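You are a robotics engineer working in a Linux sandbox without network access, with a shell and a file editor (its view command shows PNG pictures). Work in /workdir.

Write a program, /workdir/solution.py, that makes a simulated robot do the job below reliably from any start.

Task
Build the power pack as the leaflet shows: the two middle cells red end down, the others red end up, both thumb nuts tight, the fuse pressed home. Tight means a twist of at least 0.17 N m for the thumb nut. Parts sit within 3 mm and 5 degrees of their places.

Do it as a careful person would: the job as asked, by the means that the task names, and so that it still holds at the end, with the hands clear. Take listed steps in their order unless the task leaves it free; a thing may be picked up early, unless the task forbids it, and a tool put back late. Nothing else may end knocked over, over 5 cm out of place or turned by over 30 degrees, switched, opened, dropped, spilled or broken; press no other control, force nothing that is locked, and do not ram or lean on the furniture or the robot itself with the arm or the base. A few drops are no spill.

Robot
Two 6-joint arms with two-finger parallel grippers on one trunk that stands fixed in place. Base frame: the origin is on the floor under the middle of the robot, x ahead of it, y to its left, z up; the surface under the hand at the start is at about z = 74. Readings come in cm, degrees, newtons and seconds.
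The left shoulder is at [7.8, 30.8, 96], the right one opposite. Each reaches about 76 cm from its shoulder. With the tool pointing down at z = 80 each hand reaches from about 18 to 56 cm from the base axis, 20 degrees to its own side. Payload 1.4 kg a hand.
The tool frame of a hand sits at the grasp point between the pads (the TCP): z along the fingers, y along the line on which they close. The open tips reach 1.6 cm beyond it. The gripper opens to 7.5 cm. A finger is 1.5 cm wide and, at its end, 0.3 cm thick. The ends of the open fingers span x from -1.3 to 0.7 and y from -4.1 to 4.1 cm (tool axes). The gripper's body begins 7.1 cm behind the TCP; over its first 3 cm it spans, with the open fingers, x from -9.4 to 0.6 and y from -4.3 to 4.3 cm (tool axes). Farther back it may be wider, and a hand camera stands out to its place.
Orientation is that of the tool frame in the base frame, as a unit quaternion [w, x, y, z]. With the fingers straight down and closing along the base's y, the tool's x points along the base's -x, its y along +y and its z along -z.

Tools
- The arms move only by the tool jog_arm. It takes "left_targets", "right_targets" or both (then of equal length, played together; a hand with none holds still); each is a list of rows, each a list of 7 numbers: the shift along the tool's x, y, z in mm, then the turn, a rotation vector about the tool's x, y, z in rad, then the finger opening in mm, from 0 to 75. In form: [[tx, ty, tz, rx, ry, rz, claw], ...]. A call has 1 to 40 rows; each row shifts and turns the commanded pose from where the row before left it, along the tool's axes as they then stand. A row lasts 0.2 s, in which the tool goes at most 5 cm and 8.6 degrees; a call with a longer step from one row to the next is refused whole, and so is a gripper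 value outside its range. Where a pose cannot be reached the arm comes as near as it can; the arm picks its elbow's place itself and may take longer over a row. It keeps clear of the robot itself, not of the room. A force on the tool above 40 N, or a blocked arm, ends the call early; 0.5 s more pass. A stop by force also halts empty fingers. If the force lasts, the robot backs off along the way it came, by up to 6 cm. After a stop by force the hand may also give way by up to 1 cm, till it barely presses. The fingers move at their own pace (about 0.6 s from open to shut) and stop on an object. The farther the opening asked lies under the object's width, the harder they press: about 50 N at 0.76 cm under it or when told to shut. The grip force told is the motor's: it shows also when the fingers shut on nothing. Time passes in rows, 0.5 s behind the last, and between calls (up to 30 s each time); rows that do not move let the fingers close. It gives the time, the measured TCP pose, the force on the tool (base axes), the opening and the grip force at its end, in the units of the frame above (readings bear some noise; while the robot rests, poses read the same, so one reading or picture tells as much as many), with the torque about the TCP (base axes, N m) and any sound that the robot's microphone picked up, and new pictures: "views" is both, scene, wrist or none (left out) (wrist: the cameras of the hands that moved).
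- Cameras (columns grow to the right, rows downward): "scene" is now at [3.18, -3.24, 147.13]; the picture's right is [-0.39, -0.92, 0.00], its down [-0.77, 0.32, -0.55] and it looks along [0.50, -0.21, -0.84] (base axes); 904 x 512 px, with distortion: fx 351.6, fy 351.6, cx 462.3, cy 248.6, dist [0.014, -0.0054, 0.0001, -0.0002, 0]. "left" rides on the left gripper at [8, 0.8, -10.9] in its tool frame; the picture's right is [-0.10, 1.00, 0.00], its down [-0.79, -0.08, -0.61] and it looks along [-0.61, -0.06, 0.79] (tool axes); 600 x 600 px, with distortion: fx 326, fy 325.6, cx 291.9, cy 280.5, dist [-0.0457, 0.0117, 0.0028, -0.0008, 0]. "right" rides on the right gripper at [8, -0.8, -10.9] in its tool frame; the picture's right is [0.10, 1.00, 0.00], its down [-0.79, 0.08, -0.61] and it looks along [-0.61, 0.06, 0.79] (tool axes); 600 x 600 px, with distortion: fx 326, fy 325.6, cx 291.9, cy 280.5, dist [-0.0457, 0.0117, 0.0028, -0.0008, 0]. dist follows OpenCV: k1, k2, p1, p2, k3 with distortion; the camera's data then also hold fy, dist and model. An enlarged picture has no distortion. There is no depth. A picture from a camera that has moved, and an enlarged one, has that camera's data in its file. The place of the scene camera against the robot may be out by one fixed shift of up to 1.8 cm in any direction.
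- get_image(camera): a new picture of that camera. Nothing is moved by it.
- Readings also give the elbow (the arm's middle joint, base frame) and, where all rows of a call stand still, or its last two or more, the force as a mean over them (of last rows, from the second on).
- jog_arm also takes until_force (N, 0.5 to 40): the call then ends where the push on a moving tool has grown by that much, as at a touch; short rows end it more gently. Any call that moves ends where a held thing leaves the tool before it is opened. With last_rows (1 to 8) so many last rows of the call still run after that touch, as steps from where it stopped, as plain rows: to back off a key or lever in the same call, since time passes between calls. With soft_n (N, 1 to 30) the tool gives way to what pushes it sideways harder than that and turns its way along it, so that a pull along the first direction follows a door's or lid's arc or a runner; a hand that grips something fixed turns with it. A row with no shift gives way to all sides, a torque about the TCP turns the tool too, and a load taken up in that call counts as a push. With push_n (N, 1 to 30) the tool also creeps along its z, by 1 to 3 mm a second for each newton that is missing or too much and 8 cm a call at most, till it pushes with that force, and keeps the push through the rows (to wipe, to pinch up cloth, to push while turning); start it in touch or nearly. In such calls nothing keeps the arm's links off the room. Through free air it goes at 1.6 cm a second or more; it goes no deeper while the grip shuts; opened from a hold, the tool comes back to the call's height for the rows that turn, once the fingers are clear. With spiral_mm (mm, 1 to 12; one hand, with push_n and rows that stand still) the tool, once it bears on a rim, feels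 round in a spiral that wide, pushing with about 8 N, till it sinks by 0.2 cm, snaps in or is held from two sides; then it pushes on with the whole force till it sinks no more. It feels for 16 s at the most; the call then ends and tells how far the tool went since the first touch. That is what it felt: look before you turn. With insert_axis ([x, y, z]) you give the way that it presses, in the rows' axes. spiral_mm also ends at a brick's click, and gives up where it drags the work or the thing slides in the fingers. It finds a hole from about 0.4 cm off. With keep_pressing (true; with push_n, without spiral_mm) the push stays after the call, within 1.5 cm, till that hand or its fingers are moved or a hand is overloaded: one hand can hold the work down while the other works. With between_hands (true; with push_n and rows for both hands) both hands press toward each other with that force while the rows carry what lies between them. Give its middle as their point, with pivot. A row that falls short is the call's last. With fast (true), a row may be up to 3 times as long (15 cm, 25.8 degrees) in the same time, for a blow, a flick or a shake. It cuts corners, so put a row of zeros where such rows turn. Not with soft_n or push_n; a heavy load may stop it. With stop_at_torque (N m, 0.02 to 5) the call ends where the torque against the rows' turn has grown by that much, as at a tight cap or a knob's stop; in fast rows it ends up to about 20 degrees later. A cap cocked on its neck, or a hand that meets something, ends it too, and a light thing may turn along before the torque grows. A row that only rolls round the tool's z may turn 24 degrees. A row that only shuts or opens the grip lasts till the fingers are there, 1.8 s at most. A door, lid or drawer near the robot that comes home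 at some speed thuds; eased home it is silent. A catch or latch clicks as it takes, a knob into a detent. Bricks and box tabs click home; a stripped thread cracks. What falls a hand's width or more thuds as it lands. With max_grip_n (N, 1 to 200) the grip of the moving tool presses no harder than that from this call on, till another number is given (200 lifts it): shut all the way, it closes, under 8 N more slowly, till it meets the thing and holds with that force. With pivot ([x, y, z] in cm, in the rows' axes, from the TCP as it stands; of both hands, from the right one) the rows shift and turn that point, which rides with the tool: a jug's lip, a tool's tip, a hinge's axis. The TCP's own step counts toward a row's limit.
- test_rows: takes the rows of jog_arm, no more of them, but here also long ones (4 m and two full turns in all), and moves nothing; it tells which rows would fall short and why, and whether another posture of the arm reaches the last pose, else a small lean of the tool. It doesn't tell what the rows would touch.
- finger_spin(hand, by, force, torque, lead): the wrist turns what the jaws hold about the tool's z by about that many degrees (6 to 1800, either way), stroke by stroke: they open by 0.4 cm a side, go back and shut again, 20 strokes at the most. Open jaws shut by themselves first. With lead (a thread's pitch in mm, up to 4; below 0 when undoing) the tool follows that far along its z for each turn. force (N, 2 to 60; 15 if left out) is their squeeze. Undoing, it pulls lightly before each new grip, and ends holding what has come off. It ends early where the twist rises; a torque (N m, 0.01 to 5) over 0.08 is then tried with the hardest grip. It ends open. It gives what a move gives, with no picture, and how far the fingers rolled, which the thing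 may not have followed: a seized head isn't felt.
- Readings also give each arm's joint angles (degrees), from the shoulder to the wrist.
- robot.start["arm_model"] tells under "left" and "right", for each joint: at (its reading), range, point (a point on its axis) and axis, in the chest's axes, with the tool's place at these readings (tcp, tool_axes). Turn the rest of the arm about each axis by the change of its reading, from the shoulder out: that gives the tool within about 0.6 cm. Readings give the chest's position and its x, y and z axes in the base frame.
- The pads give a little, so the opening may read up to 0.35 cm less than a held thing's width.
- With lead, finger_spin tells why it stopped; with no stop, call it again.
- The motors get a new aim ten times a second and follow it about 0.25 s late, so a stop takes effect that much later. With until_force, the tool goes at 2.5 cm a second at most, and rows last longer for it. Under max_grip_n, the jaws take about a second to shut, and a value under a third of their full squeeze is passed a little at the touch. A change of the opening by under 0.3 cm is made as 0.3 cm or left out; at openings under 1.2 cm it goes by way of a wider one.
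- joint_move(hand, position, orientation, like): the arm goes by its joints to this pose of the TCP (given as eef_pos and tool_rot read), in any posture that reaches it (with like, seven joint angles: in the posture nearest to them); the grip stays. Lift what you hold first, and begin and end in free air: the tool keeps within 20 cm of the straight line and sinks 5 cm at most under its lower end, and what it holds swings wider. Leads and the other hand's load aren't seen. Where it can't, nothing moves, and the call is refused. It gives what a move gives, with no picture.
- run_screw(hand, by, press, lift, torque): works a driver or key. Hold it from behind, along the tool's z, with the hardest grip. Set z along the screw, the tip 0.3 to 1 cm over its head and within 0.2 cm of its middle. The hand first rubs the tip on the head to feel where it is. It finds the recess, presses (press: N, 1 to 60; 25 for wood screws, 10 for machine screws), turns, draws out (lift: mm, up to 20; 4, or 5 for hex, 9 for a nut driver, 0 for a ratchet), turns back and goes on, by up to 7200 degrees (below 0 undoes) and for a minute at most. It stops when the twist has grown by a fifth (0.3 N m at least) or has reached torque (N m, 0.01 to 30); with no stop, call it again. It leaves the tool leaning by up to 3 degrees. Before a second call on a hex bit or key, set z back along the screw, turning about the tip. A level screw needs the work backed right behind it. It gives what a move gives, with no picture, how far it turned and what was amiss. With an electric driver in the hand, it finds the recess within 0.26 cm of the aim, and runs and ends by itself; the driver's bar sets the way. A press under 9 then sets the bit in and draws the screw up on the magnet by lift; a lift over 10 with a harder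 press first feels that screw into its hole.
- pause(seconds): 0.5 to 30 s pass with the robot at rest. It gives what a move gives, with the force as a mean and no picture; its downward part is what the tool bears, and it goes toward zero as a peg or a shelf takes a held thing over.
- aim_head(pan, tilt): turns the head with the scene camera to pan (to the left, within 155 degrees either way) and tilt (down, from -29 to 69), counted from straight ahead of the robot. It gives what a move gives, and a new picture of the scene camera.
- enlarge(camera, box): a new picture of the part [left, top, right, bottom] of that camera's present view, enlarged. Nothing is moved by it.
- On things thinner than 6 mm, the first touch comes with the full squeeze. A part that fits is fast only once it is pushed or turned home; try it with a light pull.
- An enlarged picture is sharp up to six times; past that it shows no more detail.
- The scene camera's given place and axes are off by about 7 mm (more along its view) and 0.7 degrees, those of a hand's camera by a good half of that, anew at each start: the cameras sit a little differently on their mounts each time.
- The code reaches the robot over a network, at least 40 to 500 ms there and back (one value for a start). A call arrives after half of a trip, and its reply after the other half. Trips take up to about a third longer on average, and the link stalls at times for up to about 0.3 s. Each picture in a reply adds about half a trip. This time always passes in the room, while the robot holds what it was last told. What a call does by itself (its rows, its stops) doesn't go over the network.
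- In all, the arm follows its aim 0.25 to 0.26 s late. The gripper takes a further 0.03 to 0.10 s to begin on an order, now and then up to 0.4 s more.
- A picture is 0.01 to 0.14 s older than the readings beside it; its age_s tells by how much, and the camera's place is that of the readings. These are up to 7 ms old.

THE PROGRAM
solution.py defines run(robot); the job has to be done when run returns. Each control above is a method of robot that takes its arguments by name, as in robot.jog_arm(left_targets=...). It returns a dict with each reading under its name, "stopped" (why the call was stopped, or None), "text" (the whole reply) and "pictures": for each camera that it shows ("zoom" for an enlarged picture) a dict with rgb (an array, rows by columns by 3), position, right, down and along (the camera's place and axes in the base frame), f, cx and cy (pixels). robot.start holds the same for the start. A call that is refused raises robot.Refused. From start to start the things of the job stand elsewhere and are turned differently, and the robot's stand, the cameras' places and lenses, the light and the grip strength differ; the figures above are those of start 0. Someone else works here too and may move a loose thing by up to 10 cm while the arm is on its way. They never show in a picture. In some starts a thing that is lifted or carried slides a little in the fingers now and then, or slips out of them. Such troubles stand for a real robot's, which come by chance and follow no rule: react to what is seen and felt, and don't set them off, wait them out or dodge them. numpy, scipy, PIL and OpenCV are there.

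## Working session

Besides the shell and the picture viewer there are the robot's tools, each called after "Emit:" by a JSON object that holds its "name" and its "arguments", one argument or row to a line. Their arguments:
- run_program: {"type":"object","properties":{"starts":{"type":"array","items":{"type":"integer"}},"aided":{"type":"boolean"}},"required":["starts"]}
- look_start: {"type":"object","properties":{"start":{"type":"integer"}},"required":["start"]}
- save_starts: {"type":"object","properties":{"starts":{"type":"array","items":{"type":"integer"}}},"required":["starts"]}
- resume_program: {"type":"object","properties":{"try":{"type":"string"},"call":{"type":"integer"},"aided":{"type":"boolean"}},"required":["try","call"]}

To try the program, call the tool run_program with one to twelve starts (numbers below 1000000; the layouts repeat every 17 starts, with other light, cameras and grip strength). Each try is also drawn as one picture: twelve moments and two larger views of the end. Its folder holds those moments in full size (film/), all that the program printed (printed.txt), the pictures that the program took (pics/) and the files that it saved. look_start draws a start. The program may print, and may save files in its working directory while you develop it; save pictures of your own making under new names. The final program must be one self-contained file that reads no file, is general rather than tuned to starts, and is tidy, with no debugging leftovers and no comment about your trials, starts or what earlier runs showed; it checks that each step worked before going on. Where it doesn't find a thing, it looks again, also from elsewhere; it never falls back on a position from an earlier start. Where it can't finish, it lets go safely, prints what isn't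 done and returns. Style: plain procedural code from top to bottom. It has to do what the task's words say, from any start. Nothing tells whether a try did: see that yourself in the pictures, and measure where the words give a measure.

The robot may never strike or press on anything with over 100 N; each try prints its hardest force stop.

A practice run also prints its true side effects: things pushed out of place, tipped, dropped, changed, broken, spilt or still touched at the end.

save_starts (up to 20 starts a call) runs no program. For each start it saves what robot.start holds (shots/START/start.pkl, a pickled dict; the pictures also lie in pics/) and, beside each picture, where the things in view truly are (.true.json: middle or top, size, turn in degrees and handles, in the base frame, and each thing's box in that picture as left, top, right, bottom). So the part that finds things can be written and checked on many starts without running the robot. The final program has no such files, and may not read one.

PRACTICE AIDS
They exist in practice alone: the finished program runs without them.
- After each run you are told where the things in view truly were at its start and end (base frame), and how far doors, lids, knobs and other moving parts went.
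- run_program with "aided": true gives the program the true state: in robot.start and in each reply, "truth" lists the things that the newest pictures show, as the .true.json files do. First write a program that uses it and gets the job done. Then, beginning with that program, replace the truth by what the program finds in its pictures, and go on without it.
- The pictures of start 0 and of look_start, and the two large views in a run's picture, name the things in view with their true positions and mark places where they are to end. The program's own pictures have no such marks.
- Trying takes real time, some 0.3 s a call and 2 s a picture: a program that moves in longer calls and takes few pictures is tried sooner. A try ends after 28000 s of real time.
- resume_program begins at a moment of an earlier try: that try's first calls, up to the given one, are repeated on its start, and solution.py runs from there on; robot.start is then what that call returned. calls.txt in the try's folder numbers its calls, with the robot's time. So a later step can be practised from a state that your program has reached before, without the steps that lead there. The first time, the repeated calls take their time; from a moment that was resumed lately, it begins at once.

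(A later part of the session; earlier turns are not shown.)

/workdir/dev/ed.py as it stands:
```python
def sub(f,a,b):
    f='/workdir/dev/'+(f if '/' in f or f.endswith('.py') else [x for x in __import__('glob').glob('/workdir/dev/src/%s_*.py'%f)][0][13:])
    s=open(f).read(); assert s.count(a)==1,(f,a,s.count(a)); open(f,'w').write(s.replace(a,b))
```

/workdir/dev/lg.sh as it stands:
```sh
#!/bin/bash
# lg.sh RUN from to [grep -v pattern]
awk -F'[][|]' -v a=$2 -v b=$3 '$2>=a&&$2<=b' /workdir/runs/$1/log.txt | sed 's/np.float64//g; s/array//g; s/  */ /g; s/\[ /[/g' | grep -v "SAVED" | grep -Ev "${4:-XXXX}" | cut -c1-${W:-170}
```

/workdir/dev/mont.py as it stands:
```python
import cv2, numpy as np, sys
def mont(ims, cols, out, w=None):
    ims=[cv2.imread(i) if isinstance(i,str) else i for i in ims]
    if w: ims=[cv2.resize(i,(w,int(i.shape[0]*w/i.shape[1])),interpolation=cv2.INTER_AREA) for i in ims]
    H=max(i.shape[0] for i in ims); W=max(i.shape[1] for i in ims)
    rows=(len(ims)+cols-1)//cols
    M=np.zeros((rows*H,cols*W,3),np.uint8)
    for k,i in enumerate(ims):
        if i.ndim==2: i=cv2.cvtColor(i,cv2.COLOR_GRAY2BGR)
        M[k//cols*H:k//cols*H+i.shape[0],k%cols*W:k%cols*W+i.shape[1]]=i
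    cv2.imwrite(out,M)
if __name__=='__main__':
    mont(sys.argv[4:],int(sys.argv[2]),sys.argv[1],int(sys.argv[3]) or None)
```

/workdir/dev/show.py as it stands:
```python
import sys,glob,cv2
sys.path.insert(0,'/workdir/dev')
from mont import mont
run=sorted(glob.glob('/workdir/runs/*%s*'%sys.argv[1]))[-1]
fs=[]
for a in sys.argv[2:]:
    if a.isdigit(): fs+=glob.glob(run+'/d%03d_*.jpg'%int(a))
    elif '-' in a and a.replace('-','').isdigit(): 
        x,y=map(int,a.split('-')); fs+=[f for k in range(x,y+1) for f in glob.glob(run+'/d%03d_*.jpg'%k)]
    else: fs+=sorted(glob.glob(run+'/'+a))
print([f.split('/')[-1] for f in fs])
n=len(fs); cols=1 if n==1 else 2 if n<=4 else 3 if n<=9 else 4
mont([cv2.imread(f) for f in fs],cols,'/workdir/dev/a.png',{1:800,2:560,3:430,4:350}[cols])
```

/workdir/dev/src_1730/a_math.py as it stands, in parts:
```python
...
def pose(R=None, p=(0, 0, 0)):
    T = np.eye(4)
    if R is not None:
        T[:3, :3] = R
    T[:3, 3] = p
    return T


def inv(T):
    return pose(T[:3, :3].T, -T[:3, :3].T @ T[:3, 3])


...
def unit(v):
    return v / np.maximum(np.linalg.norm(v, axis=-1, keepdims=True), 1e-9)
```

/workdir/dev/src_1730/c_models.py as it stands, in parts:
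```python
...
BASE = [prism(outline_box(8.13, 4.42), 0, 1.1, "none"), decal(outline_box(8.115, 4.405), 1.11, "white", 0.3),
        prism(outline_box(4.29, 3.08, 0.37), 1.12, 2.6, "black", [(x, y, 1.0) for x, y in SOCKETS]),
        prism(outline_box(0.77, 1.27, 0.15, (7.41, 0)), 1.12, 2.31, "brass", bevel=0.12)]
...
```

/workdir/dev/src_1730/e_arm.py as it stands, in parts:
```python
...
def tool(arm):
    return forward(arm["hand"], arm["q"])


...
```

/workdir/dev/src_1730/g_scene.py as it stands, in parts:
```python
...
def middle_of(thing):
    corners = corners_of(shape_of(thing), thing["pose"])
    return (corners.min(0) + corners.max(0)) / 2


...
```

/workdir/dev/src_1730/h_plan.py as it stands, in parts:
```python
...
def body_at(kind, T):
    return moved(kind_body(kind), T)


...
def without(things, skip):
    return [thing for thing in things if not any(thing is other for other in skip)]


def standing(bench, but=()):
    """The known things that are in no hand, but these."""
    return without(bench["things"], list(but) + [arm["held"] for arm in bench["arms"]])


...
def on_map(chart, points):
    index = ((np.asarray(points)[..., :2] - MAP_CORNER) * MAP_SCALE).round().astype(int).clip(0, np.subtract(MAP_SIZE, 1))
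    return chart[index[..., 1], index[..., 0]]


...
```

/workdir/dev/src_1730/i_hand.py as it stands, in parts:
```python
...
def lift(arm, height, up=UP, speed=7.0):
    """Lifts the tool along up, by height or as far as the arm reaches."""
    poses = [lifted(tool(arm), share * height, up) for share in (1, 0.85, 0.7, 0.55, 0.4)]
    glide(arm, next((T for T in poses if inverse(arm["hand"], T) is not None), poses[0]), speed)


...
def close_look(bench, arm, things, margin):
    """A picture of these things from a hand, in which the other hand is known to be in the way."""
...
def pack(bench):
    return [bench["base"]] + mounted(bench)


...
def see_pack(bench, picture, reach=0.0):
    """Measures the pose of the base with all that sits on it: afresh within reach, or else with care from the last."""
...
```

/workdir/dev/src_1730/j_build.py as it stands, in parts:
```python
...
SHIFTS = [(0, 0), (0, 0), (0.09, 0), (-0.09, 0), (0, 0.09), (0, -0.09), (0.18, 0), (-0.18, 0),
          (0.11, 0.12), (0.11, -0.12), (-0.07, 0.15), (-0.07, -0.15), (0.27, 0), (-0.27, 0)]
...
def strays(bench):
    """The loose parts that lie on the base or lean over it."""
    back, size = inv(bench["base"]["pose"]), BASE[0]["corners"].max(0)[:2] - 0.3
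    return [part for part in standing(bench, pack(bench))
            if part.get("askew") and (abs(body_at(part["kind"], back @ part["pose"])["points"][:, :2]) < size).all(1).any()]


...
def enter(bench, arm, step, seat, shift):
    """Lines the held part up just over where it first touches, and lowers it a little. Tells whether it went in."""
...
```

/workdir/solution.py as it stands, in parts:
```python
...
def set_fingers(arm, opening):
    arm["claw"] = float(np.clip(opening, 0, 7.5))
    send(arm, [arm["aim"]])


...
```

```bash
cd /workdir/runs; sed -n 518,528p 058_start3001/calls.txt | cut -c1-260; sed -n 57,64p 058_start3002/calls.txt | cut -c1-260; cd ../dev;  W=170 ./lg.sh 058_start3001 505 640 "pack score|trim|renew" | head -60;  W=170 ./lg.sh 058_start3002 55 85 "pack score|trim|renew" | head -40; ls ../runs/058_start3001 | grep -E "_5[0-9][0-9].jpg" | head -20 | tr '\n' ' '
```

```text
518 1351.5 s jog_arm
519 1351.8 s enlarge
520 1354.2 s jog_arm
521 1356.8 s jog_arm
522 1359.1 s jog_arm
523 1361.5 s jog_arm
524 1363.0 s jog_arm
525 1364.4 s jog_arm
526 1367.1 s jog_arm
527 1368.1 s jog_arm
528 1371.2 s jog_arm
57 161.7 s enlarge
58 164.0 s jog_arm
59 166.5 s jog_arm
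60 167.8 s jog_arm
61 169.2 s jog_arm
62 171.7 s jog_arm
63 172.6 s jog_arm
64 175.6 s jog_arm
[505|1318] swing [458. 324.] P 0.0 at 324.5 w 3.94 off [0.13 0.14 0.04] [1.1, 1.3, -0.1] T -0.02
[506|1318] nut left -0.041 [35.57 -4.14] -99.8 [0.13, 0.23, 0.26, 0.26, 0.35]
[507|1323] == seat_part fuse
[507|1323] > pick_up fuse right
[510|1332] locate fuse True [0.99] moved [-0.39 -0.26 -0.03] turn [0.14 -0.19 0.25] at [48.66 -26.24 74.44]
[513|1338] grasp right fuse lean 10 miss [-0.05 -0.01 0.13 0.04 -0. -0.05] w 2.78 q [5. 44. 97. 29. 3. 13.]
[515|1341] hold fuse score [0.85, 0.86] change [-0. 0.04 0.01 0.45 0.06 0.11] vs grip [-0.05 0.04 0.15 0.45 0.06 0.11] w 2.78
[515|1341] > hand_over right None
[517|1346] hold fuse score [1.0] change [-0. 0. 0. 0. -0. -0.] vs grip [-0.05 0.04 0.15 0.45 0.06 0.11] w 2.78
[526|1367] grasp left fuse lean 10 miss [0.34 -0.25 3.54 0.62 -0.33 0.06] w 2.3 q [-45. -1. 130. 7. -18. -64.]
[526|1367] TROUBLE the fingers did not shut on the fuse
[526|1367] at grasp < grasp < hand_over < fetch < place_part < seat_part < persist
[526|1367] > clear_hands
[533|1384] > survey
[538|1385] locate rest True [0.93] moved [0.37 0.08 0.2 ] turn [-0.33 -0.32 -1.06] at [36.94 -22.81 74.11]
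[538|1385] locate holder True [1.0] moved [-0.15 0.03 0.04] turn [0.04 0.1 -0.03] at [41.45 13.38 74.1 ]
[538|1385] found [] missing []
[538|1385] > hand_over right None
[540|1393] hold fuse score [1.0] change [0. 0. 0. -0. -0. -0.] vs grip [-0.05 0.04 0.15 0.45 0.06 0.11] w 2.78
[548|1411] grasp left fuse lean 20 miss [-0.15 -0.07 0.02 -0.31 -0.22 0.03] w 0.79 q [-49. 8. 132. -7. -30. -65.]
[554|1428] hold fuse score [0.87, 0.98] change [-0.01 0.01 -0.02 -0.35 -0.14 -0.04] vs grip [-0.16 0.01 0. -0.35 -0.36 -0.04] w 0.79
[557|1434] hold fuse score [0.98] change [-0. -0. -0. -0. 0. -0.] vs grip [-0.16 0.01 0. -0.35 -0.36 -0.04] w 0.79
[559|1438] hold fuse score [0.99] change [-0. -0. -0. 0. 0. -0.] vs grip [-0.16 0.01 0. -0.35 -0.36 -0.04] w 0.79
[560|1441] ENTER fuse [0. 0.] False [0.03 -0.03 1.2 0.31 0.06 0.21] [-5.2, 5.5, 0.3]
[565|1451] hold fuse score [0.95, 0.99] change [-0. -0. -0. -0. 0. -0.] vs grip [-0.16 0.01 0. -0.35 -0.36 -0.04] w 0.79
[567|1455] hold fuse score [0.98] change [-0. -0. -0. -0. 0. 0.] vs grip [-0.16 0.01 0. -0.35 -0.36 -0.04] w 0.79
[569|1459] hold fuse score [0.94, 0.99] change [-0. -0. -0. -0. -0. -0.] vs grip [-0.16 0.01 0. -0.35 -0.36 -0.04] w 0.79
[570|1462] ENTER fuse [0. 0.] False [0.13 -0.05 1.15 0.11 -0.1 0.2 ] [-3.0, 4.2, 1.3]
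[575|1472] hold fuse score [0.98] change [-0. -0. -0. -0. 0. -0.] vs grip [-0.16 0.01 0. -0.35 -0.36 -0.04] w 0.79
[577|1476] hold fuse score [0.96] change [-0. 0. -0. 0. 0. -0.] vs grip [-0.16 0.01 0. -0.35 -0.36 -0.04] w 0.79
[579|1480] hold fuse score [0.97] change [0. -0. -0. -0. -0. -0.] vs grip [-0.16 0.01 0. -0.35 -0.36 -0.04] w 0.79
[581|1484] hold fuse score [0.97] change [-0. -0. -0. -0. 0. 0.] vs grip [-0.16 0.01 0. -0.35 -0.36 -0.04] w 0.79
[582|1487] ENTER fuse [-0.08 -0. ] False [-0.06 0.02 1.19 0.18 -0.16 0.29] [-1.7, 2.2, 1.6]
[587|1497] hold fuse score [0.95, 1.0] change [-0. 0.01 0. 0.32 -0.07 -0.46] vs grip [-0.16 0.02 0. -0.03 -0.42 -0.49] w 0.79
[588|1500] ENTER fuse [0.08 0. ] False [-0.01 0.08 1.23 -0.51 -0.04 0.47] [-3.4, 2.5, 1.5]
[593|1510] hold fuse score [1.0] change [-0. 0. -0. -0. 0. -0.] vs grip [-0.16 0.02 0. -0.03 -0.42 -0.49] w 0.79
[595|1514] hold fuse score [0.99] change [-0. 0. 0. 0. 0. -0.] vs grip [-0.16 0.02 0. -0.03 -0.42 -0.49] w 0.79
[597|1518] hold fuse score [0.99] change [0. -0. 0. -0. -0. -0.] vs grip [-0.16 0.02 0. -0.03 -0.42 -0.49] w 0.79
[598|1522] ENTER fuse [-0. 0.09] False [-0.04 0.1 1.15 0.02 0.28 0.36] [-1.2, 1.6, 0.3]
[603|1531] hold fuse score [0.96] change [0. 0. 0. -0. 0. -0.] vs grip [-0.16 0.02 0. -0.03 -0.42 -0.49] w 0.79
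[605|1535] hold fuse score [0.99] change [0. -0. 0. 0. -0. 0.] vs grip [-0.16 0.02 0. -0.03 -0.42 -0.49] w 0.79
[607|1539] hold fuse score [1.0] change [-0. 0. -0. 0. -0. 0.] vs grip [-0.16 0.02 0. -0.03 -0.42 -0.49] w 0.79
[608|1543] ENTER fuse [0. -0.09] False [0. -0.01 1.19 -0.03 -0.03 0.25] [-3.2, 3.3, 1.3]
[613|1552] hold fuse score [0.97] change [0. -0. 0. -0. -0. -0.] vs grip [-0.16 0.02 0. -0.03 -0.42 -0.49] w 0.79
[615|1556] hold fuse score [0.97] change [-0. -0. -0. 0. -0. 0.] vs grip [-0.16 0.02 0. -0.03 -0.42 -0.49] w 0.79
[617|1560] hold fuse score [0.98] change [0. -0. -0. 0. 0. -0.] vs grip [-0.16 0.02 0. -0.03 -0.42 -0.49] w 0.79
[619|1565] hold fuse score [1.0] change [0. 0. 0. -0. 0. -0.] vs grip [-0.16 0.02 0. -0.03 -0.42 -0.49] w 0.79
[621|1569] hold fuse score [1.0] change [0. -0. -0. 0. 0. -0.] vs grip [-0.16 0.02 0. -0.03 -0.42 -0.49] w 0.79
[622|1572] ENTER fuse [-0.17 -0. ] False [-0.19 0. 0.98 0.07 0.03 -0.06] [-3.7, 3.6, -0.3]
[625|1580] TEXT heard: snap
[625|1580] SOUND snap
[630|1589] SEAT fuse [-0.09 0.02 0.05] tilt 0.8 [0.73, 0.99]
[630|1589] > clear_hands
[55|152] PLAN (([56.1, 1.1]), (165.0), (109.8)) (([41., -12.]), (-125.0), (1.4)) [('nut', ([42., -3.]))] 4.8s
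[55|152] > pick_up nut right
[57|161] locate nut True [0.95] moved [-0.23 -0. 0.09] turn [-0.08 0.57 2.01] at [42.18 -2.99 74.08]
[62|172] grasp right nut lean 0 miss [0.33 0.4 3.82 -0.57 0.65 -0.21] w 3.78 q [40. 57. 62. 61. -0. -44.]
[62|172] TROUBLE the fingers did not shut on the nut
[62|172] at grasp < grasp < pick_up < set_aside < ready_base < persist
[62|172] > clear_hands
[68|183] > survey
[73|184] locate board True [0.9] moved [0.04 -0.01 -0.04] turn [0.05 -0.06 -0.03] at [62.53 -18.58 73.98]
[73|184] locate rest True [0.9] moved [0.05 -0.01 -0.07] turn [0.17 0.26 0.17] at [52.38 -22.65 73.91]
[73|184] locate wide cap True [0.91] moved [0.12 0.13 0.13] turn [0.19 -0.14 -0.63] at [38.92 -36.91 74.15]
[73|184] locate narrow cap True [0.95] moved [0.16 -0.09 -0.25] turn [-0.78 0.73 0.51] at [42.43 -26.96 73.71]
[73|184] locate cell True [0.96] moved [0.05 0.02 -0.05] turn [0.02 0.02 -12.5 ] at [64.86 24.25 74.13]
[73|184] locate cell True [0.94] moved [0.02 0.01 -0.03] turn [-0.04 -0.01 -5.26] at [40.77 22.3 74.14]
[73|184] locate cell True [0.9] moved [0.24 -0.14 -0.02] turn [0.44 -0.13 7.67] at [34.11 2.77 73.92]
[73|184] locate cell True [0.9] moved [0.02 0.01 -0.04] turn [-0.02 0.15 -10.23] at [53.97 15.85 74.14]
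[73|184] locate cell True [0.92] moved [0.01 -0.04 -0.02] turn [-0.11 0.48 5.99] at [53.92 11.13 74.17]
[73|184] locate cell True [0.89] moved [0.01 -0.04 -0.03] turn [-0.42 0.04 5.61] at [48.52 15.84 74.16]
[73|184] locate holder True [0.99] moved [-0.11 -0.05 0.18] turn [0.15 0.18 -0.08] at [50.89 15.74 74.31]
[73|184] locate frame True [1.0] moved [-0.01 -0.01 0.04] turn [0.06 -0.01 -0.01] at [37.64 12.52 74.07]
[73|184] locate fuse True [0.98] moved [0.02 -0.01 -0.04] turn [0.02 0.06 0.08] at [35.49 -25.77 74.41]
[73|184] locate nut False [0.0, 0.0] moved [0. 0. 0.] turn [0. 0. 0.] at [42.18 -2.99 74.08]
[73|184] locate nut True [0.86] moved [0.04 -0.01 -0.07] turn [0.01 -0.05 -9.46] at [37.21 -1.01 73.92]
[73|184] found [] missing ['nut']
[77|192] SEEK nut near [40.2 -12.1 74. ] score 0.66 [40.3 -12.1 75.4] up [-0.02 0. -1. ] cpu 1 TRUE []
[78|192] SEEK nut near [39.3 -11. 76. ] score 0.66 [40.3 -12.1 75. ] up [0.02 -0.01 1. ] cpu 1 TRUE []
[79|192] SEEK nut near [32.9 -23. 76. ] score 0.53 [33.7 -25.1 74.5] up [-0.58 0.32 -0.75] cpu 1 TRUE []
[83|202] SEEK nut near [40.6 -12.3 73.9] score 0.95 [40.5 -12.3 74.7] up [0. 0.01 1. ] cpu 1 TRUE []
[85|210] SEEK nut near [40.5 -12.3 74.7] score 0.98 [40.4 -12.4 74.8] up [0.01 0.01 1. ] cpu 1 TRUE []
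[85|210] SIZE nut [40.5 -12.3 74.7] to [40.39 -12.32 74.73] up [0.01 0.01 1. ] TRUE []
[85|210] PLAN (([56.1, 1.1]), (165.0), (109.8)) (([41., -12.]), (-125.0), (1.4)) [('nut', ([40., -12.]))] 5.2s
[85|210] > pick_up nut right
d103_506.jpg d104_510.jpg d105_515.jpg d106_517.jpg d107_538.jpg d108_540.jpg d109_554.jpg d110_557.jpg d111_559.jpg d112_565.jpg d113_567.jpg d114_569.jpg d115_575.jpg d116_577.jpg d117_579.jpg d118_581.jpg d119_587.jpg d120_593.jpg d121_595.jpg d122_597.jpg 
```

```bash
cd /workdir/dev; PYTHONPATH=. python3 - <<'E'
from ed import sub
sub('j','''def height_over(bench, arm, seat):
    return (inv(bench["base"]["pose"]) @ tool(arm) @ arm["hold"])[2, 3] - seat[2, 3]
''','''def off_seat(bench, arm, seat):
    """How far the held part is from its seat, along the base's axes."""
    return (inv(bench["base"]["pose"]) @ tool(arm) @ arm["hold"] - seat)[:3, 3]


def height_over(bench, arm, seat):
    return off_seat(bench, arm, seat)[2]
''')
sub('j','''    arm["snap_heard"] = False
    for shift in SHIFTS @ (inv(bench["base"]["pose"]) @ tool(arm))[:2, :2].T:
        entered = enter(bench, arm, step, seat, shift)
''','''    arm["snap_heard"], lead = False, np.zeros(2)
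    for shift in SHIFTS @ (inv(bench["base"]["pose"]) @ tool(arm))[:2, :2].T:
        entered = enter(bench, arm, step, seat, shift + lead)
''')
sub('j','''            break
        lift(arm, max(step["entry"]''','''            break
        if not step["span"]:
            lead = np.clip(lead + 0.6 * (shift - off_seat(bench, arm, seat)[:2]), -0.5, 0.5)
        lift(arm, max(step["entry"]''')
sub('l','[6, 99])','[10, 99])')
sub('l','tolls < 6,','tolls < 10,')
E
W=170 ./lg.sh 058_start3000 115 175 "pack score|trim|renew|locate (board|rest|wide|narrow|holder|frame|fuse|nut)" | head -60; W=170 ./lg.sh 058_start3005 0 600 | grep -B8 -A5 "> tamp"; grep -h "nut left" ../runs/058*/log.txt | grep "0.2[0-9]\]\|0.3[0-9]\]\|0.4[0-9]\]" | sed 's/np.float64//g' | cut -c1-140
```

```text
[115|279] TROUBLE something has slipped out of the right hand
[115|279] at drive < move < fly < travel < bring < place_part < seat_part < persist
[115|279] > clear_hands
[122|291] > survey
[127|292] locate cell True [0.95] moved [0.04 0.07 -0.04] turn [0.16 -0.34 0.22] at [60.69 13.88 74.15]
[127|292] locate cell True [0.95] moved [0.02 0. -0.01] turn [0. -0.04 -0.3 ] at [60.26 6.01 74.17]
[127|292] locate cell True [0.91] moved [-0.01 -0.02 -0.01] turn [-0.21 0.23 -5.99] at [50.8 15.49 74.17]
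[127|292] locate cell True [0.91] moved [-0.01 -0.03 -0.02] turn [-0.29 0.28 4.36] at [45.36 15.58 74.16]
[127|292] found [] missing ['cell']
[131|298] SEEK cell near [37.4 0.7 76. ] score 0.89 [36.7 0.2 77.2] up [-0.6 -0.8 -0.01] cpu 2 TRUE []
[134|313] SEEK cell near [36.7 0.2 77.2] score 0.84 [36.5 -0.3 77.1] up [-0.61 -0.8 0. ] cpu 2 TRUE []
[134|313] SIZE cell [36.7 0.2 77.2] to [36.54 -0.1 77.59] up [-0.61 -0.8 0. ] TRUE []
[134|313] > pick_up cell left
[136|321] locate cell True [0.83, 0.85] moved [-0.35 0.03 -0.03] turn [8.96 1.35 -2.41] at [38.15 2.51 77.55]
[136|321] > drag cell
[138|328] locate cell True [0.64, 0.81, 0.63] moved [0.29 -0.18 -0.22] turn [-8.58 -1.42 -0.93] at [38.44 2.34 77.33]
[145|342] locate cell True [0.86] moved [-1.04 0.63 -0.03] turn [-7.47 -7.1 -0.4 ] at [42.98 2.46 77.3 ]
[145|342] > pick_up cell right
[148|356] locate cell False [0.15, 0.16, 0.15] moved [0. 0. 0.] turn [0. 0. 0.] at [42.98 2.46 77.3 ]
[148|356] TROUBLE the cell is not where it was
[148|356] at find_again < pick_up < take < fetch < place_part < seat_part < persist
[148|356] > clear_hands
[154|367] > survey
[159|368] locate cell True [0.96] moved [0.04 0.07 -0.05] turn [0.12 -0.27 0.15] at [60.69 13.88 74.15]
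[159|368] locate cell True [0.95] moved [0.01 -0. -0.01] turn [-0.03 -0. 0.17] at [60.25 6.01 74.18]
[159|368] locate cell False [0.16, 0.08, 0.09] moved [0. 0. 0.] turn [0. 0. 0.] at [50.8 15.5 74.18]
[159|368] locate cell False [0.05, 0.05, 0.07] moved [0. 0. 0.] turn [0. 0. 0.] at [45.37 15.61 74.19]
[159|368] found [('holder', [49.1, 18.1, 74.9])] missing ['cell']
[163|379] SEEK cell near [46.9 18.8 74.1] score 0.95 [46.8 18.7 77.3] up [0.06 0.04 1. ] cpu 2 TRUE []
[164|379] SEEK cell near [52.1 17.8 74.2] score 0.94 [52.3 18. 77.2] up [0.06 0.03 1. ] cpu 2 TRUE []
[165|379] SEEK cell near [43.1 6.1 76. ] score 0.89 [42.2 5.9 77.2] up [-0.74 -0.68 -0. ] cpu 2 TRUE []
[167|390] SEEK cell near [46.8 18.7 77.3] score 0.93 [47. 18.7 77. ] up [0.07 -0.03 1. ] cpu 2 TRUE []
[167|390] SIZE cell [46.8 18.7 77.3] to [46.8 18.75 77.2 ] up [0.07 -0.03 1. ] TRUE []
[169|396] SEEK cell near [52.3 18. 77.2] score 0.75 [51.7 18.1 78.7] up [-0.04 0.01 1. ] cpu 2 TRUE []
[169|396] SIZE cell [52.3 18. 77.2] to [52.06 17.85 77.6 ] up [-0.04 0.01 1. ] TRUE []
[171|402] SEEK cell near [42.2 5.9 77.2] score 0.84 [42.2 5.6 77. ] up [-0.74 -0.67 0.01] cpu 2 TRUE []
[171|402] SIZE cell [42.2 5.9 77.2] to [42.18 5.69 77.34] up [-0.74 -0.67 0.01] TRUE []
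[171|402] > pick_up cell right
[175|417] locate cell True [0.92] moved [0.02 0.27 0.11] turn [1.12 -0.61 -1.51] at [44.61 8.14 77.42]
[559|1372] pack score [0.76] change [0.12 -0.02 -0.01 0.1 0.14 -0.15]
[559|1372] trim [-0.26 -0.03] -0.19
[561|1376] hold fuse score [0.88, 0.91] change [0. -0. 0. -0. -0. 0.] vs grip [0.61 -0.05 0.12 0.18 -7.1 0.26] w 0.79
[561|1376] pack score [0.77] change [0.01 -0.01 -0. -0.12 -0.18 -0.02]
[561|1376] trim [-0.07 -0.06] -0.21
[562|1379] ENTER fuse [0. 0.] False [-0.06 -0.04 1.02 0.08 -0.17 -0.18] [-7.5, 6.9, -2.0]
[570|1394] pack score [0.74] change [-0.02 0.09 -0. 0.2 -0.08 -0.01]
[570|1394] SEAT fuse [0.07 -0.01 0.51] tilt 3.4 [0.74, 0.95]
[570|1394] > tamp left fuse
[576|1408] TEXT heard: snap
[576|1408] SOUND snap
[580|1413] pack score [0.75] change [0. 0.01 -0.03 -0.17 0.12 0.09]
[580|1413] SEAT fuse [0.04 -0.03 0.17] tilt 1.0 [0.75, 0.96]
[580|1413] > clear_hands
[445|1038]   nut left -0.067 [39.17 -7.08] -80.8 [0.14, 0.19, 0.16, 0.18, 0.2, 0.36, 0.29]
[464|1051]   nut left -0.038 [41.14  4.35] -108.5 [0.2, 0.14, 0.21, 0.23, 0.29, 0.36]
[575|1342]   nut left -0.021 [41.28  4.61] -112.1 [0.28, 0.29, 0.35]
[397|994]   nut left -0.082 [35.18 -3.98] -100.3 [0.13, 0.28, 0.28, 0.37]
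[506|1318]   nut left -0.041 [35.57 -4.14] -99.8 [0.13, 0.23, 0.26, 0.26, 0.35]
[457|1088]   nut left 0.013 [ 39.55 -10.72] -141.2 [0.24, 0.26, 0.37]
[566|1392]   nut left -0.005 [ 39.57 -10.69] -143.2 [0.15, 0.18, 0.26, 0.24, 0.37]
[617|1503]   nut left 0.051 [ 39.06 -10.06] -103.9 [0.28, 0.29, 0.36]
[376|918]   nut left -0.028 [34.96 -1.04] -109.5 [0.21, 0.2, 0.24, 0.27, 0.32]
[493|1250]   nut left -0.064 [35.45 -1.18] -114.9 [0.21, 0.18, 0.21, 0.3, 0.35]
[528|1303]   nut left -0.046 [36.33 -6.84] -132.0 [0.22, 0.35, 0.36]
[380|902]   nut left -0.010 [34.3  -1.42] -92.5 [0.23, 0.25, 0.25, 0.3, 0.34]
[478|1168]   nut left 0.073 [38.34  4.19] 80.3 [0.23, 0.19, 0.1, 0.12, 0.25, 0.35]
[594|1494]   nut left -0.046 [36.51  4.46] 64.0 [0.21, 0.38, 0.36]
[359|950]   nut left 0.115 [36.87 -6.77] -168.6 [0.27, 0.35, 0.36]
[441|1020]   nut left -0.090 [38.7  -4.48] -94.6 [0.22, 0.32, 0.31]
[507|1238]   nut left 0.008 [ 41.23 -15.48] -20.3 [0.26, 0.33, 0.38]
```

```bash
cd /workdir/dev; python3 show.py 058_start3000 'd*_127.jpg' 'd*_136.jpg' 'd*_138.jpg' 'd*_145.jpg' 'd*_148.jpg' 'd*_159.jpg'; sed -n 136,150p ../runs/058_start3000/calls.txt; W=170 ./lg.sh 058_start3000 135 159; W=170 ./lg.sh 058_start3000 0 110 | grep -i "base\|PLAN\|holder" | head -20
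```

```text
['d019_127.jpg', 'd022_136.jpg', 'd023_138.jpg', 'd024_145.jpg', 'd025_148.jpg', 'd026_159.jpg']
136 321.2 s enlarge
137 328.3 s jog_arm
138 328.4 s enlarge
139 330.0 s jog_arm
140 332.0 s jog_arm
141 334.2 s jog_arm
142 338.6 s jog_arm
143 340.9 s jog_arm
144 342.1 s jog_arm
145 342.2 s enlarge
146 351.1 s jog_arm
147 356.2 s jog_arm
148 356.3 s enlarge
149 357.4 s jog_arm
150 360.4 s jog_arm
[136|321] locate cell True [0.83, 0.85] moved [-0.35 0.03 -0.03] turn [8.96 1.35 -2.41] at [38.15 2.51 77.55]
[136|321] > drag cell
[138|328] locate cell True [0.64, 0.81, 0.63] moved [0.29 -0.18 -0.22] turn [-8.58 -1.42 -0.93] at [38.44 2.34 77.33]
[145|342] locate cell True [0.86] moved [-1.04 0.63 -0.03] turn [-7.47 -7.1 -0.4 ] at [42.98 2.46 77.3 ]
[145|342] > pick_up cell right
[148|356] locate cell False [0.15, 0.16, 0.15] moved [0. 0. 0.] turn [0. 0. 0.] at [42.98 2.46 77.3 ]
[148|356] TROUBLE the cell is not where it was
[148|356] at find_again < pick_up < take < fetch < place_part < seat_part < persist
[148|356] > clear_hands
[151|361] > renew_aim right
[153|366] > renew_aim left
[154|367] > survey
[159|368] locate board True [0.93] moved [0.07 -0.04 -0.09] turn [0.05 -0.09 -0.06] at [55.54 -32.67 73.72]
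[159|368] locate rest True [0.92] moved [0.07 -0.03 -0.1 ] turn [0.2 -0.13 -0.06] at [47.44 -23.58 73.84]
[159|368] locate wide cap True [0.98] moved [0.01 -0. 0. ] turn [0.06 0.12 -0.03] at [56.37 -15.68 74.02]
[159|368] locate narrow cap True [0.99] moved [0.07 -0.03 -0.12] turn [-0.33 -0.7 -0.04] at [36.02 -25.12 73.86]
[159|368] locate cell True [0.96] moved [0.04 0.07 -0.05] turn [0.12 -0.27 0.15] at [60.69 13.88 74.15]
[159|368] locate cell True [0.95] moved [0.01 -0. -0.01] turn [-0.03 -0. 0.17] at [60.25 6.01 74.18]
[159|368] locate cell False [0.16, 0.08, 0.09] moved [0. 0. 0.] turn [0. 0. 0.] at [50.8 15.5 74.18]
[159|368] locate cell False [0.05, 0.05, 0.07] moved [0. 0. 0.] turn [0. 0. 0.] at [45.37 15.61 74.19]
[159|368] locate holder False [0.32, 0.19, 0.13] moved [0. 0. 0.] turn [0. 0. 0.] at [47.9 15.52 74.09]
[159|368] locate frame True [1.0] moved [0.02 0.01 -0.03] turn [-0.01 -0.08 -0.03] at [35.17 21.39 73.94]
[159|368] locate fuse True [0.94] moved [-0.01 0.01 0.03] turn [-0.55 0.2 0.05] at [34.86 -36.31 74.48]
[159|368] locate nut True [0.92] moved [0.04 -0.03 -0.1 ] turn [0.04 -0.1 10.84] at [31.88 -14.85 73.89]
[159|368] locate nut True [0.92] moved [0.41 -0.09 -0.12] turn [-0.07 0.01 -1.87] at [30.42 -20.18 73.98]
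[159|368] found [('holder', [49.1, 18.1, 74.9])] missing ['cell']
[29|68] == ready_base ()
[29|68] PLAN (([45.9, -2.7]), (-91.0), (21.8)) (([35. , -1.5]), (-91.0), (0.0)) [('cell', ([36., -0.])), ('nut', ([33., -9.]))] 10.5s
[43|114] PLAN (([45.9, -2.7]), (-91.0), (21.8)) (([35. , -1.5]), (-91.0), (0.0)) [('nut', ([33., -9.]))] 1.9s
[55|136] PLAN (([45.9, -2.7]), (-91.0), (21.8)) (([35. , -1.5]), (-91.0), (0.0)) [] 0.2s
[55|136] > slide_base
[59|146] grasp right base lean 10 miss [0.01 0.01 0.03 0.14 -0.1 -0.07] w 1.12 q [29. 50. 77. 45. -5. -29.]
[63|155] PLAN (([36. , -1.6]), (-92.0), (0.3)) [] [] 0.2s
```

View /workdir/dev/a.png

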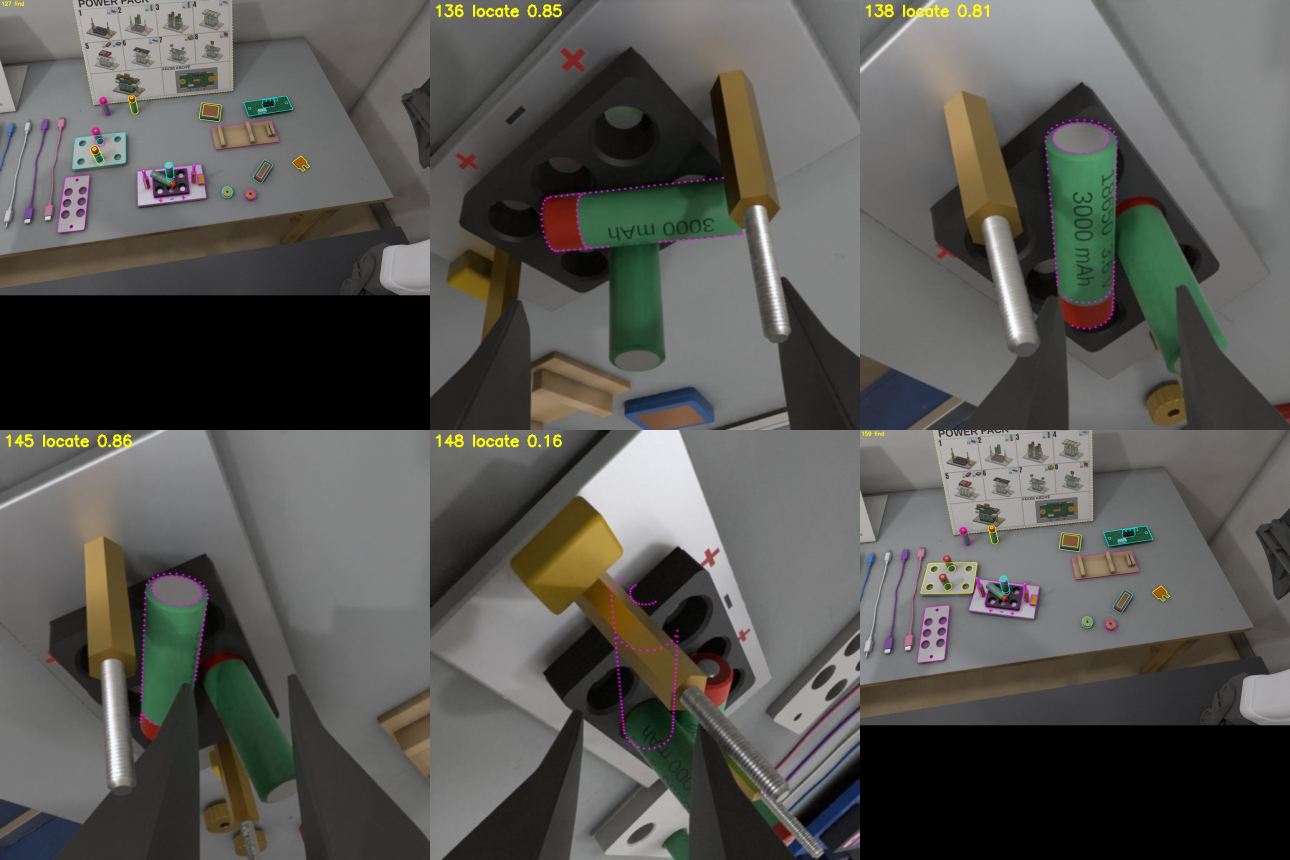

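```bash
cd /workdir/dev; PYTHONPATH=. python3 - <<'E'
from ed import sub
sub('i','''    """Draws a part out into the open, with the shut fingertips on top of it."""
    arm, before = bench["arms"][hand == "left"], middle_of(part)
''','''    """Draws a part out into the open, with the shut fingertips on top of it. One that lies on the base may take that along."""
    arm, before, on_base = bench["arms"][hand == "left"], middle_of(part), not without([part], strays(bench))
''')
sub('i','''    part["pose"] = pose(p=0.7 * shift) @ part["pose"]
''','''    part["pose"] = pose(p=0.7 * shift) @ part["pose"]
    if on_base:
        part.setdefault("drawn", []).append(unit(shift))
        lift(arm, 5.0)
        see_pack(bench, close_look(bench, arm, [bench["base"]], np.linalg.norm(shift)), np.linalg.norm(shift))
''')
sub('h','''        if on_map(free, body["points"] + shift).min() > 0.6 and all(
''','''        untried = all(unit(shift) @ way < 0.6 for way in part.get("drawn", []))
        if untried and on_map(free, body["points"] + shift).min() > 0.6 and all(
''')
sub('j','''def strays(bench):
    """The loose parts that lie on the base or lean over it."""
    back, size = inv(bench["base"]["pose"]), BASE[0]["corners"].max(0)[:2] - 0.3
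    return [part for part in standing(bench, pack(bench))
            if part.get("askew") and (abs(body_at(part["kind"], back @ part["pose"])["points"][:, :2]) < size).all(1).any()]


''','')
sub('i','''def pack_shape(bench):''','''def strays(bench):
    """The loose parts that lie on the base or lean over it."""
    back, size = inv(bench["base"]["pose"]), BASE[0]["corners"].max(0)[:2] - 0.3
    return [part for part in standing(bench, pack(bench))
            if part.get("askew") and (abs(body_at(part["kind"], back @ part["pose"])["points"][:, :2]) < size).all(1).any()]


def pack_shape(bench):''')
E
cat rs.sh; ls ../runs/058_start3000/*.pkl | tr '\n' ' '; cat src/b_vision.py | sed -n 1,110p
```

```text
#!/bin/bash
# rs.sh RUN checkpoint [RUN checkpoint ...] : builds for resume ; rs.sh alone: builds for a whole run
cd /workdir/dev; L=""
while [ -n "$1" ]; do L="$L'/workdir/runs/$1/$2.pkl',"; echo -n "$1 "; grep "SAVED $2 " ../runs/$1/log.txt; shift; shift; done
sed -i "1s#.*#FROM=[$L]#" exp/full.py
./build.sh full
../runs/058_start3000/ov127.pkl ../runs/058_start3000/ov159.pkl ../runs/058_start3000/ov7.pkl ../runs/058_start3000/s0.pkl ../runs/058_start3000/s1.pkl ../runs/058_start3000/s10.pkl ../runs/058_start3000/s11.pkl ../runs/058_start3000/s12.pkl ../runs/058_start3000/s13.pkl ../runs/058_start3000/s14.pkl ../runs/058_start3000/s15.pkl ../runs/058_start3000/s16.pkl ../runs/058_start3000/s2.pkl ../runs/058_start3000/s3.pkl ../runs/058_start3000/s4.pkl ../runs/058_start3000/s5.pkl ../runs/058_start3000/s6.pkl ../runs/058_start3000/s7.pkl ../runs/058_start3000/s8.pkl ../runs/058_start3000/s9.pkl ../runs/058_start3000/seek131.pkl ../runs/058_start3000/seek134.pkl ../runs/058_start3000/seek163.pkl ../runs/058_start3000/seek164.pkl ../runs/058_start3000/seek165.pkl ../runs/058_start3000/seek167.pkl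 ../runs/058_start3000/seek169.pkl ../runs/058_start3000/seek171.pkl ../runs/058_start3000/t115.pkl ../runs/058_start3000/t148.pkl ../runs/058_start3000/tracks115.pkl ../runs/058_start3000/tracks148.pkl ../runs/058_start3000/wide129.pkl ../runs/058_start3000/wide161.pkl 

# ----------------------------------------------------------------------------- shapes

def outline_box(hx, hy, r=0.0, at=(0, 0)):
    """Corners of a rectangle with rounded corners, counter-clockwise."""
    points = []
    for k, (sx, sy) in enumerate(((1, 1), (-1, 1), (-1, -1), (1, -1))):
        for a in np.linspace(0, np.pi / 2, 5 if r else 1) + k * np.pi / 2:
            points.append((at[0] + sx * (hx - r) + r * np.cos(a), at[1] + sy * (hy - r) + r * np.sin(a)))
    return np.array(points)


def outline_disc(r, at=(0, 0), n=28, phase=0.0):
    a = phase + np.arange(n) * 2 * np.pi / n
    return np.c_[np.cos(a), np.sin(a)] * r * (1.004 if n > 12 else 1) + at


def prism(outline, z0, z1, colour, holes=(), bevel=0.0, step=0.2):
    """An upright convex solid with round through holes: its planes and sample points on its edges."""
    side = np.roll(outline, -1, 0) - outline
    length = np.linalg.norm(side, axis=1)
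    along = np.c_[side / length[:, None], np.zeros(len(side))]
    normal = np.c_[along[:, 1], -along[:, 0], along[:, 2]]
    planes = np.r_[np.c_[normal, (normal[:, :2] * outline).sum(1)], [(0, 0, 1, z1), (0, 0, -1, -z0)]]
    edges = []
    for k in range(len(outline)):
        n = max(1, round(length[k] / step))
        for t in (np.arange(n) + 0.5) / n:
            for z, cap in ((z0, -UP), (z1, UP)):
                point = np.r_[outline[k] + t * side[k], z] - bevel * (normal[k] + cap)
                edges.append(np.r_[point, along[k], normal[k], cap, bevel])
        n = round((z1 - z0) / step)
        for t in (np.arange(n) + 0.5) / max(n, 1):
            edges.append(np.r_[outline[k], z0 + t * (z1 - z0), UP, normal[k], normal[k - 1], 0])
    for x, y, r in holes:
        for a in np.arange(0, 2 * np.pi, 2 * np.pi / max(12, round(2 * np.pi * r / step))):
            out = np.array([np.cos(a), np.sin(a), 0])
            edges.append(np.r_[np.r_[x, y, z1] + r * out, np.cross(UP, out), UP, -UP - 1e-3 * out, 0])
    middle = np.r_[outline.mean(0), (z0 + z1) / 2]
    corners = np.r_[np.c_[outline, np.full(len(outline), z0)], np.c_[outline, np.full(len(outline), z1)]]
    return dict(planes=planes, edges=np.array(edges), colour=colour, holes=holes, z=(z0, z1), frame=np.eye(4),
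                corners=corners, middle=middle, radius=np.linalg.norm(corners - middle, axis=1).max())


def hull(corners, colour="none", step=0.6):
    """A convex solid by its corners. Without a colour it only hides things and takes up room."""
    corners = np.array(corners, float)
    mesh = ConvexHull(corners)
    edges = []
    for face, others in enumerate(mesh.neighbors):
        for k, other in enumerate(others):
            n1, n2 = mesh.equations[[face, other], :3]
            a, b = corners[sorted(np.delete(mesh.simplices[face], k))]
            n = round(np.linalg.norm(b - a) / step) if face < other and n1 @ n2 < 0.9999 else 0
            edges += [np.r_[a + (b - a) * (i + 0.5) / n, unit(b - a), n1, n2, 0] for i in range(n)]
    planes = np.unique(mesh.equations.round(6), axis=0) * (1, 1, 1, -1)
    middle = corners.mean(0)
    return dict(planes=planes, edges=np.reshape(edges, (-1, 13)), colour=colour, holes=(), frame=np.eye(4),
                corners=corners, middle=middle, radius=np.linalg.norm(corners - middle, axis=1).max())


def placed(shape, T):
    return [dict(s, frame=T @ s["frame"]) for s in shape]


def cast(shape, rays):
    """For unit rays from the origin: the distance to the first solid that each meets, and its index."""
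    near, which = np.full(len(rays), np.inf), np.full(len(rays), -1)
    for k, s in enumerate(shape):
        back = inv(s["frame"])
        eye, d = back[:3, 3], rays @ back[:3, :3].T
        to = s["middle"] - eye
        ids = np.flatnonzero(to @ to - (d @ to) ** 2 < s["radius"] ** 2)
        if not len(ids):
            continue
        d = d[ids]
        slope = d @ s["planes"][:, :3].T
        t = (s["planes"][:, 3] - s["planes"][:, :3] @ eye) / np.where(abs(slope) < 1e-9, 1e-9, slope)
        t_in, t_out = np.where(slope < 0, t, -np.inf).max(1), np.where(slope >= 0, t, np.inf).min(1)
        hit = (t_in < t_out) & (t_in > 0)
        for x, y, r in s["holes"]:
            a, b = (eye[:2] + d[:, :2] * u[:, None] - (x, y) for u in (t_in, t_out))
            inside = np.hypot(*a.T) < r
            hit &= ~(inside & (np.hypot(*b.T) < r))
            t_in = np.where(inside, t_out - 1e-3, t_in)
        hit &= t_in < near[ids]
        near[ids[hit]], which[ids[hit]] = t_in[hit], k
    return near, which


def contour(shape, T, others=()):
    """The visible outline of a shape at pose T in the camera's frame, among other solids in that frame.

    Gives points and outward directions in the shape's frame, and the colour on either side."""
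    own = placed(shape, T)
    points, outward, owner = [], [], []
    for k, s in enumerate(own):
        e, R = s["edges"], s["frame"][:3, :3]
        if not len(e) or s["colour"] == "none":
            continue
        p = move_points(s["frame"], e[:, :3])
        n1, n2 = e[:, 6:9] @ R.T, e[:, 9:12] @ R.T
        keep = (n1 * p).sum(1) * (n2 * p).sum(1) < 0
        out = unit(np.cross(e[keep, 3:6] @ R.T, p[keep]))
        out *= np.sign((out * (n1 + n2)[keep]).sum(1))[:, None]
        points.append(p[keep] + out * e[keep, 12:13])
        outward.append(out)
        owner.append(np.full(keep.sum(), k))
    p, out, owner = np.concatenate(points), np.concatenate(outward), np.concatenate(owner)
```

```bash
cd /workdir/dev; PYTHONPATH=. python3 - <<'E'
from ed import sub
sub('i','''    lift(arm, 2.5)
    set_fingers(arm, 3.0)
''','''    lift(arm, 7.5 if on_base else 2.5)
    set_fingers(arm, 3.0)
''')
sub('i','''        lift(arm, 5.0)
''','')
E
./rs.sh 058_start3000 t115; cat >> ../solution.py <<'E'
_p2=persist
def persist(bench,*a): return bench['done']<3 and _p2(bench,*a)
E
sed -n '/^def drag/,/^def hand_over/p' src/i_hand.py
```

```text
058_start3000 [115|279] SAVED t115 call 115
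2724 /workdir/solution.py
def drag(bench, part, hand, T, shift):
    """Draws a part out into the open, with the shut fingertips on top of it. One that lies on the base may take that along."""
    arm, before, on_base = bench["arms"][hand == "left"], middle_of(part), not without([part], strays(bench))
    arm["claw"] = 3.0
    travel(bench, arm, lifted(T, 2.5))
    find_again(bench, part, close_look(bench, arm, [part], 3.5), 2.0)
    T = pose(p=(middle_of(part) - before) * (1, 1, 0)) @ T
    set_fingers(arm, 0)
    glide(arm, lifted(T, 0.8))
    glide(arm, lifted(T, -0.2), 3, free=False)
    glide(arm, lifted(pose(p=shift) @ T, -0.2), 3, free=False, press=3)
    lift(arm, 7.5 if on_base else 2.5)
    set_fingers(arm, 3.0)
    part["pose"] = pose(p=0.7 * shift) @ part["pose"]
    if on_base:
        part.setdefault("drawn", []).append(unit(shift))
        see_pack(bench, close_look(bench, arm, [bench["base"]], np.linalg.norm(shift)), np.linalg.norm(shift))
    find_again(bench, part, close_look(bench, arm, [part], 4.5), 0.7 * np.linalg.norm(shift) + 0.5)


def hand_over(bench, giver, place):
```

Emit:
{"name": "resume_program", "arguments": {
  "try": "058_start3000",
  "call": 115
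}}

```text
start 3000: the program ran to its end; ended at 511 s after 108 calls; force stops 0; side effects: none; picture: runs/059_start3000/film.png
truly, at the start (base frame, cm): pack base middle [45.5, -1.5, 78.9], turned -90.0 degrees; cell middle [60.0, 15.3, 77.2], turned 19.0 degrees; cell middle [49.9, 16.7, 77.6], turned -90.0 degrees; cell middle [59.7, 7.4, 77.2], turned 151.0 degrees; cell middle [45.0, 26.3, 77.2], turned 175.0 degrees; cell middle [44.5, 16.7, 77.6], turned -90.0 degrees; cell middle [35.8, 0.7, 77.2], turned 41.0 degrees; spacer frame middle [34.3, 22.3, 74.4], turned 178.0 degrees; wide contact cap middle [56.1, -14.3, 74.6], turned -17.0 degrees; narrow contact cap middle [35.9, -24.1, 74.6], turned 45.0 degrees; protection board middle [55.3, -31.1, 75.4], turned -88.0 degrees; thumb nut middle [31.6, -13.9, 74.7], turned 46.0 degrees; thumb nut middle [32.9, -7.8, 74.7], turned 83.0 degrees; fuse middle [36.5, -34.6, 74.4], turned 116.0 degrees; blue plug middle [33.1, 41.5, 74.6], turned -90.0 degrees; white plug middle [32.9, 37.0, 74.6], turned -90.0 degrees
truly, at the end (base frame, cm): pack base middle [39.2, -3.1, 78.9], turned -97.0 degrees; cell middle [60.0, 15.3, 77.2], turned 19.0 degrees; cell middle [49.9, 16.7, 77.6], turned -90.0 degrees; cell middle [59.7, 7.4, 77.2], turned 151.0 degrees; cell middle [37.6, -2.9, 78.5], turned 44.0 degrees; cell middle [44.5, 16.7, 77.6], turned -90.0 degrees; cell middle [40.9, -3.3, 78.5], turned -135.0 degrees; spacer frame middle [34.3, 22.3, 74.4], turned 178.0 degrees; wide contact cap middle [56.1, -14.3, 74.6], turned -17.0 degrees; narrow contact cap middle [35.9, -24.1, 74.6], turned 45.0 degrees; protection board middle [55.3, -31.1, 75.4], turned -88.0 degrees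; thumb nut middle [31.6, -13.9, 74.7], turned 46.0 degrees; thumb nut middle [30.3, -19.3, 74.7], turned 88.0 degrees; fuse middle [36.5, -34.6, 74.4], turned 116.0 degrees; blue plug middle [33.1, 41.5, 74.6], turned -90.0 degrees; white plug middle [32.9, 37.0, 74.6], turned -90.0 degrees
[395] T: the cell is not where it was
Not done: fit the outer cell 1, fit the outer cell 2, fit the outer cell 3, fit the outer cell 4, fit the spacer frame, fit the wide cap, fit the narrow cap, fit the board, fit the thumb nut 1, tighten the thumb nut 1, fit the thumb nut 2, tighten the thumb nut 2, fit the fuse
```

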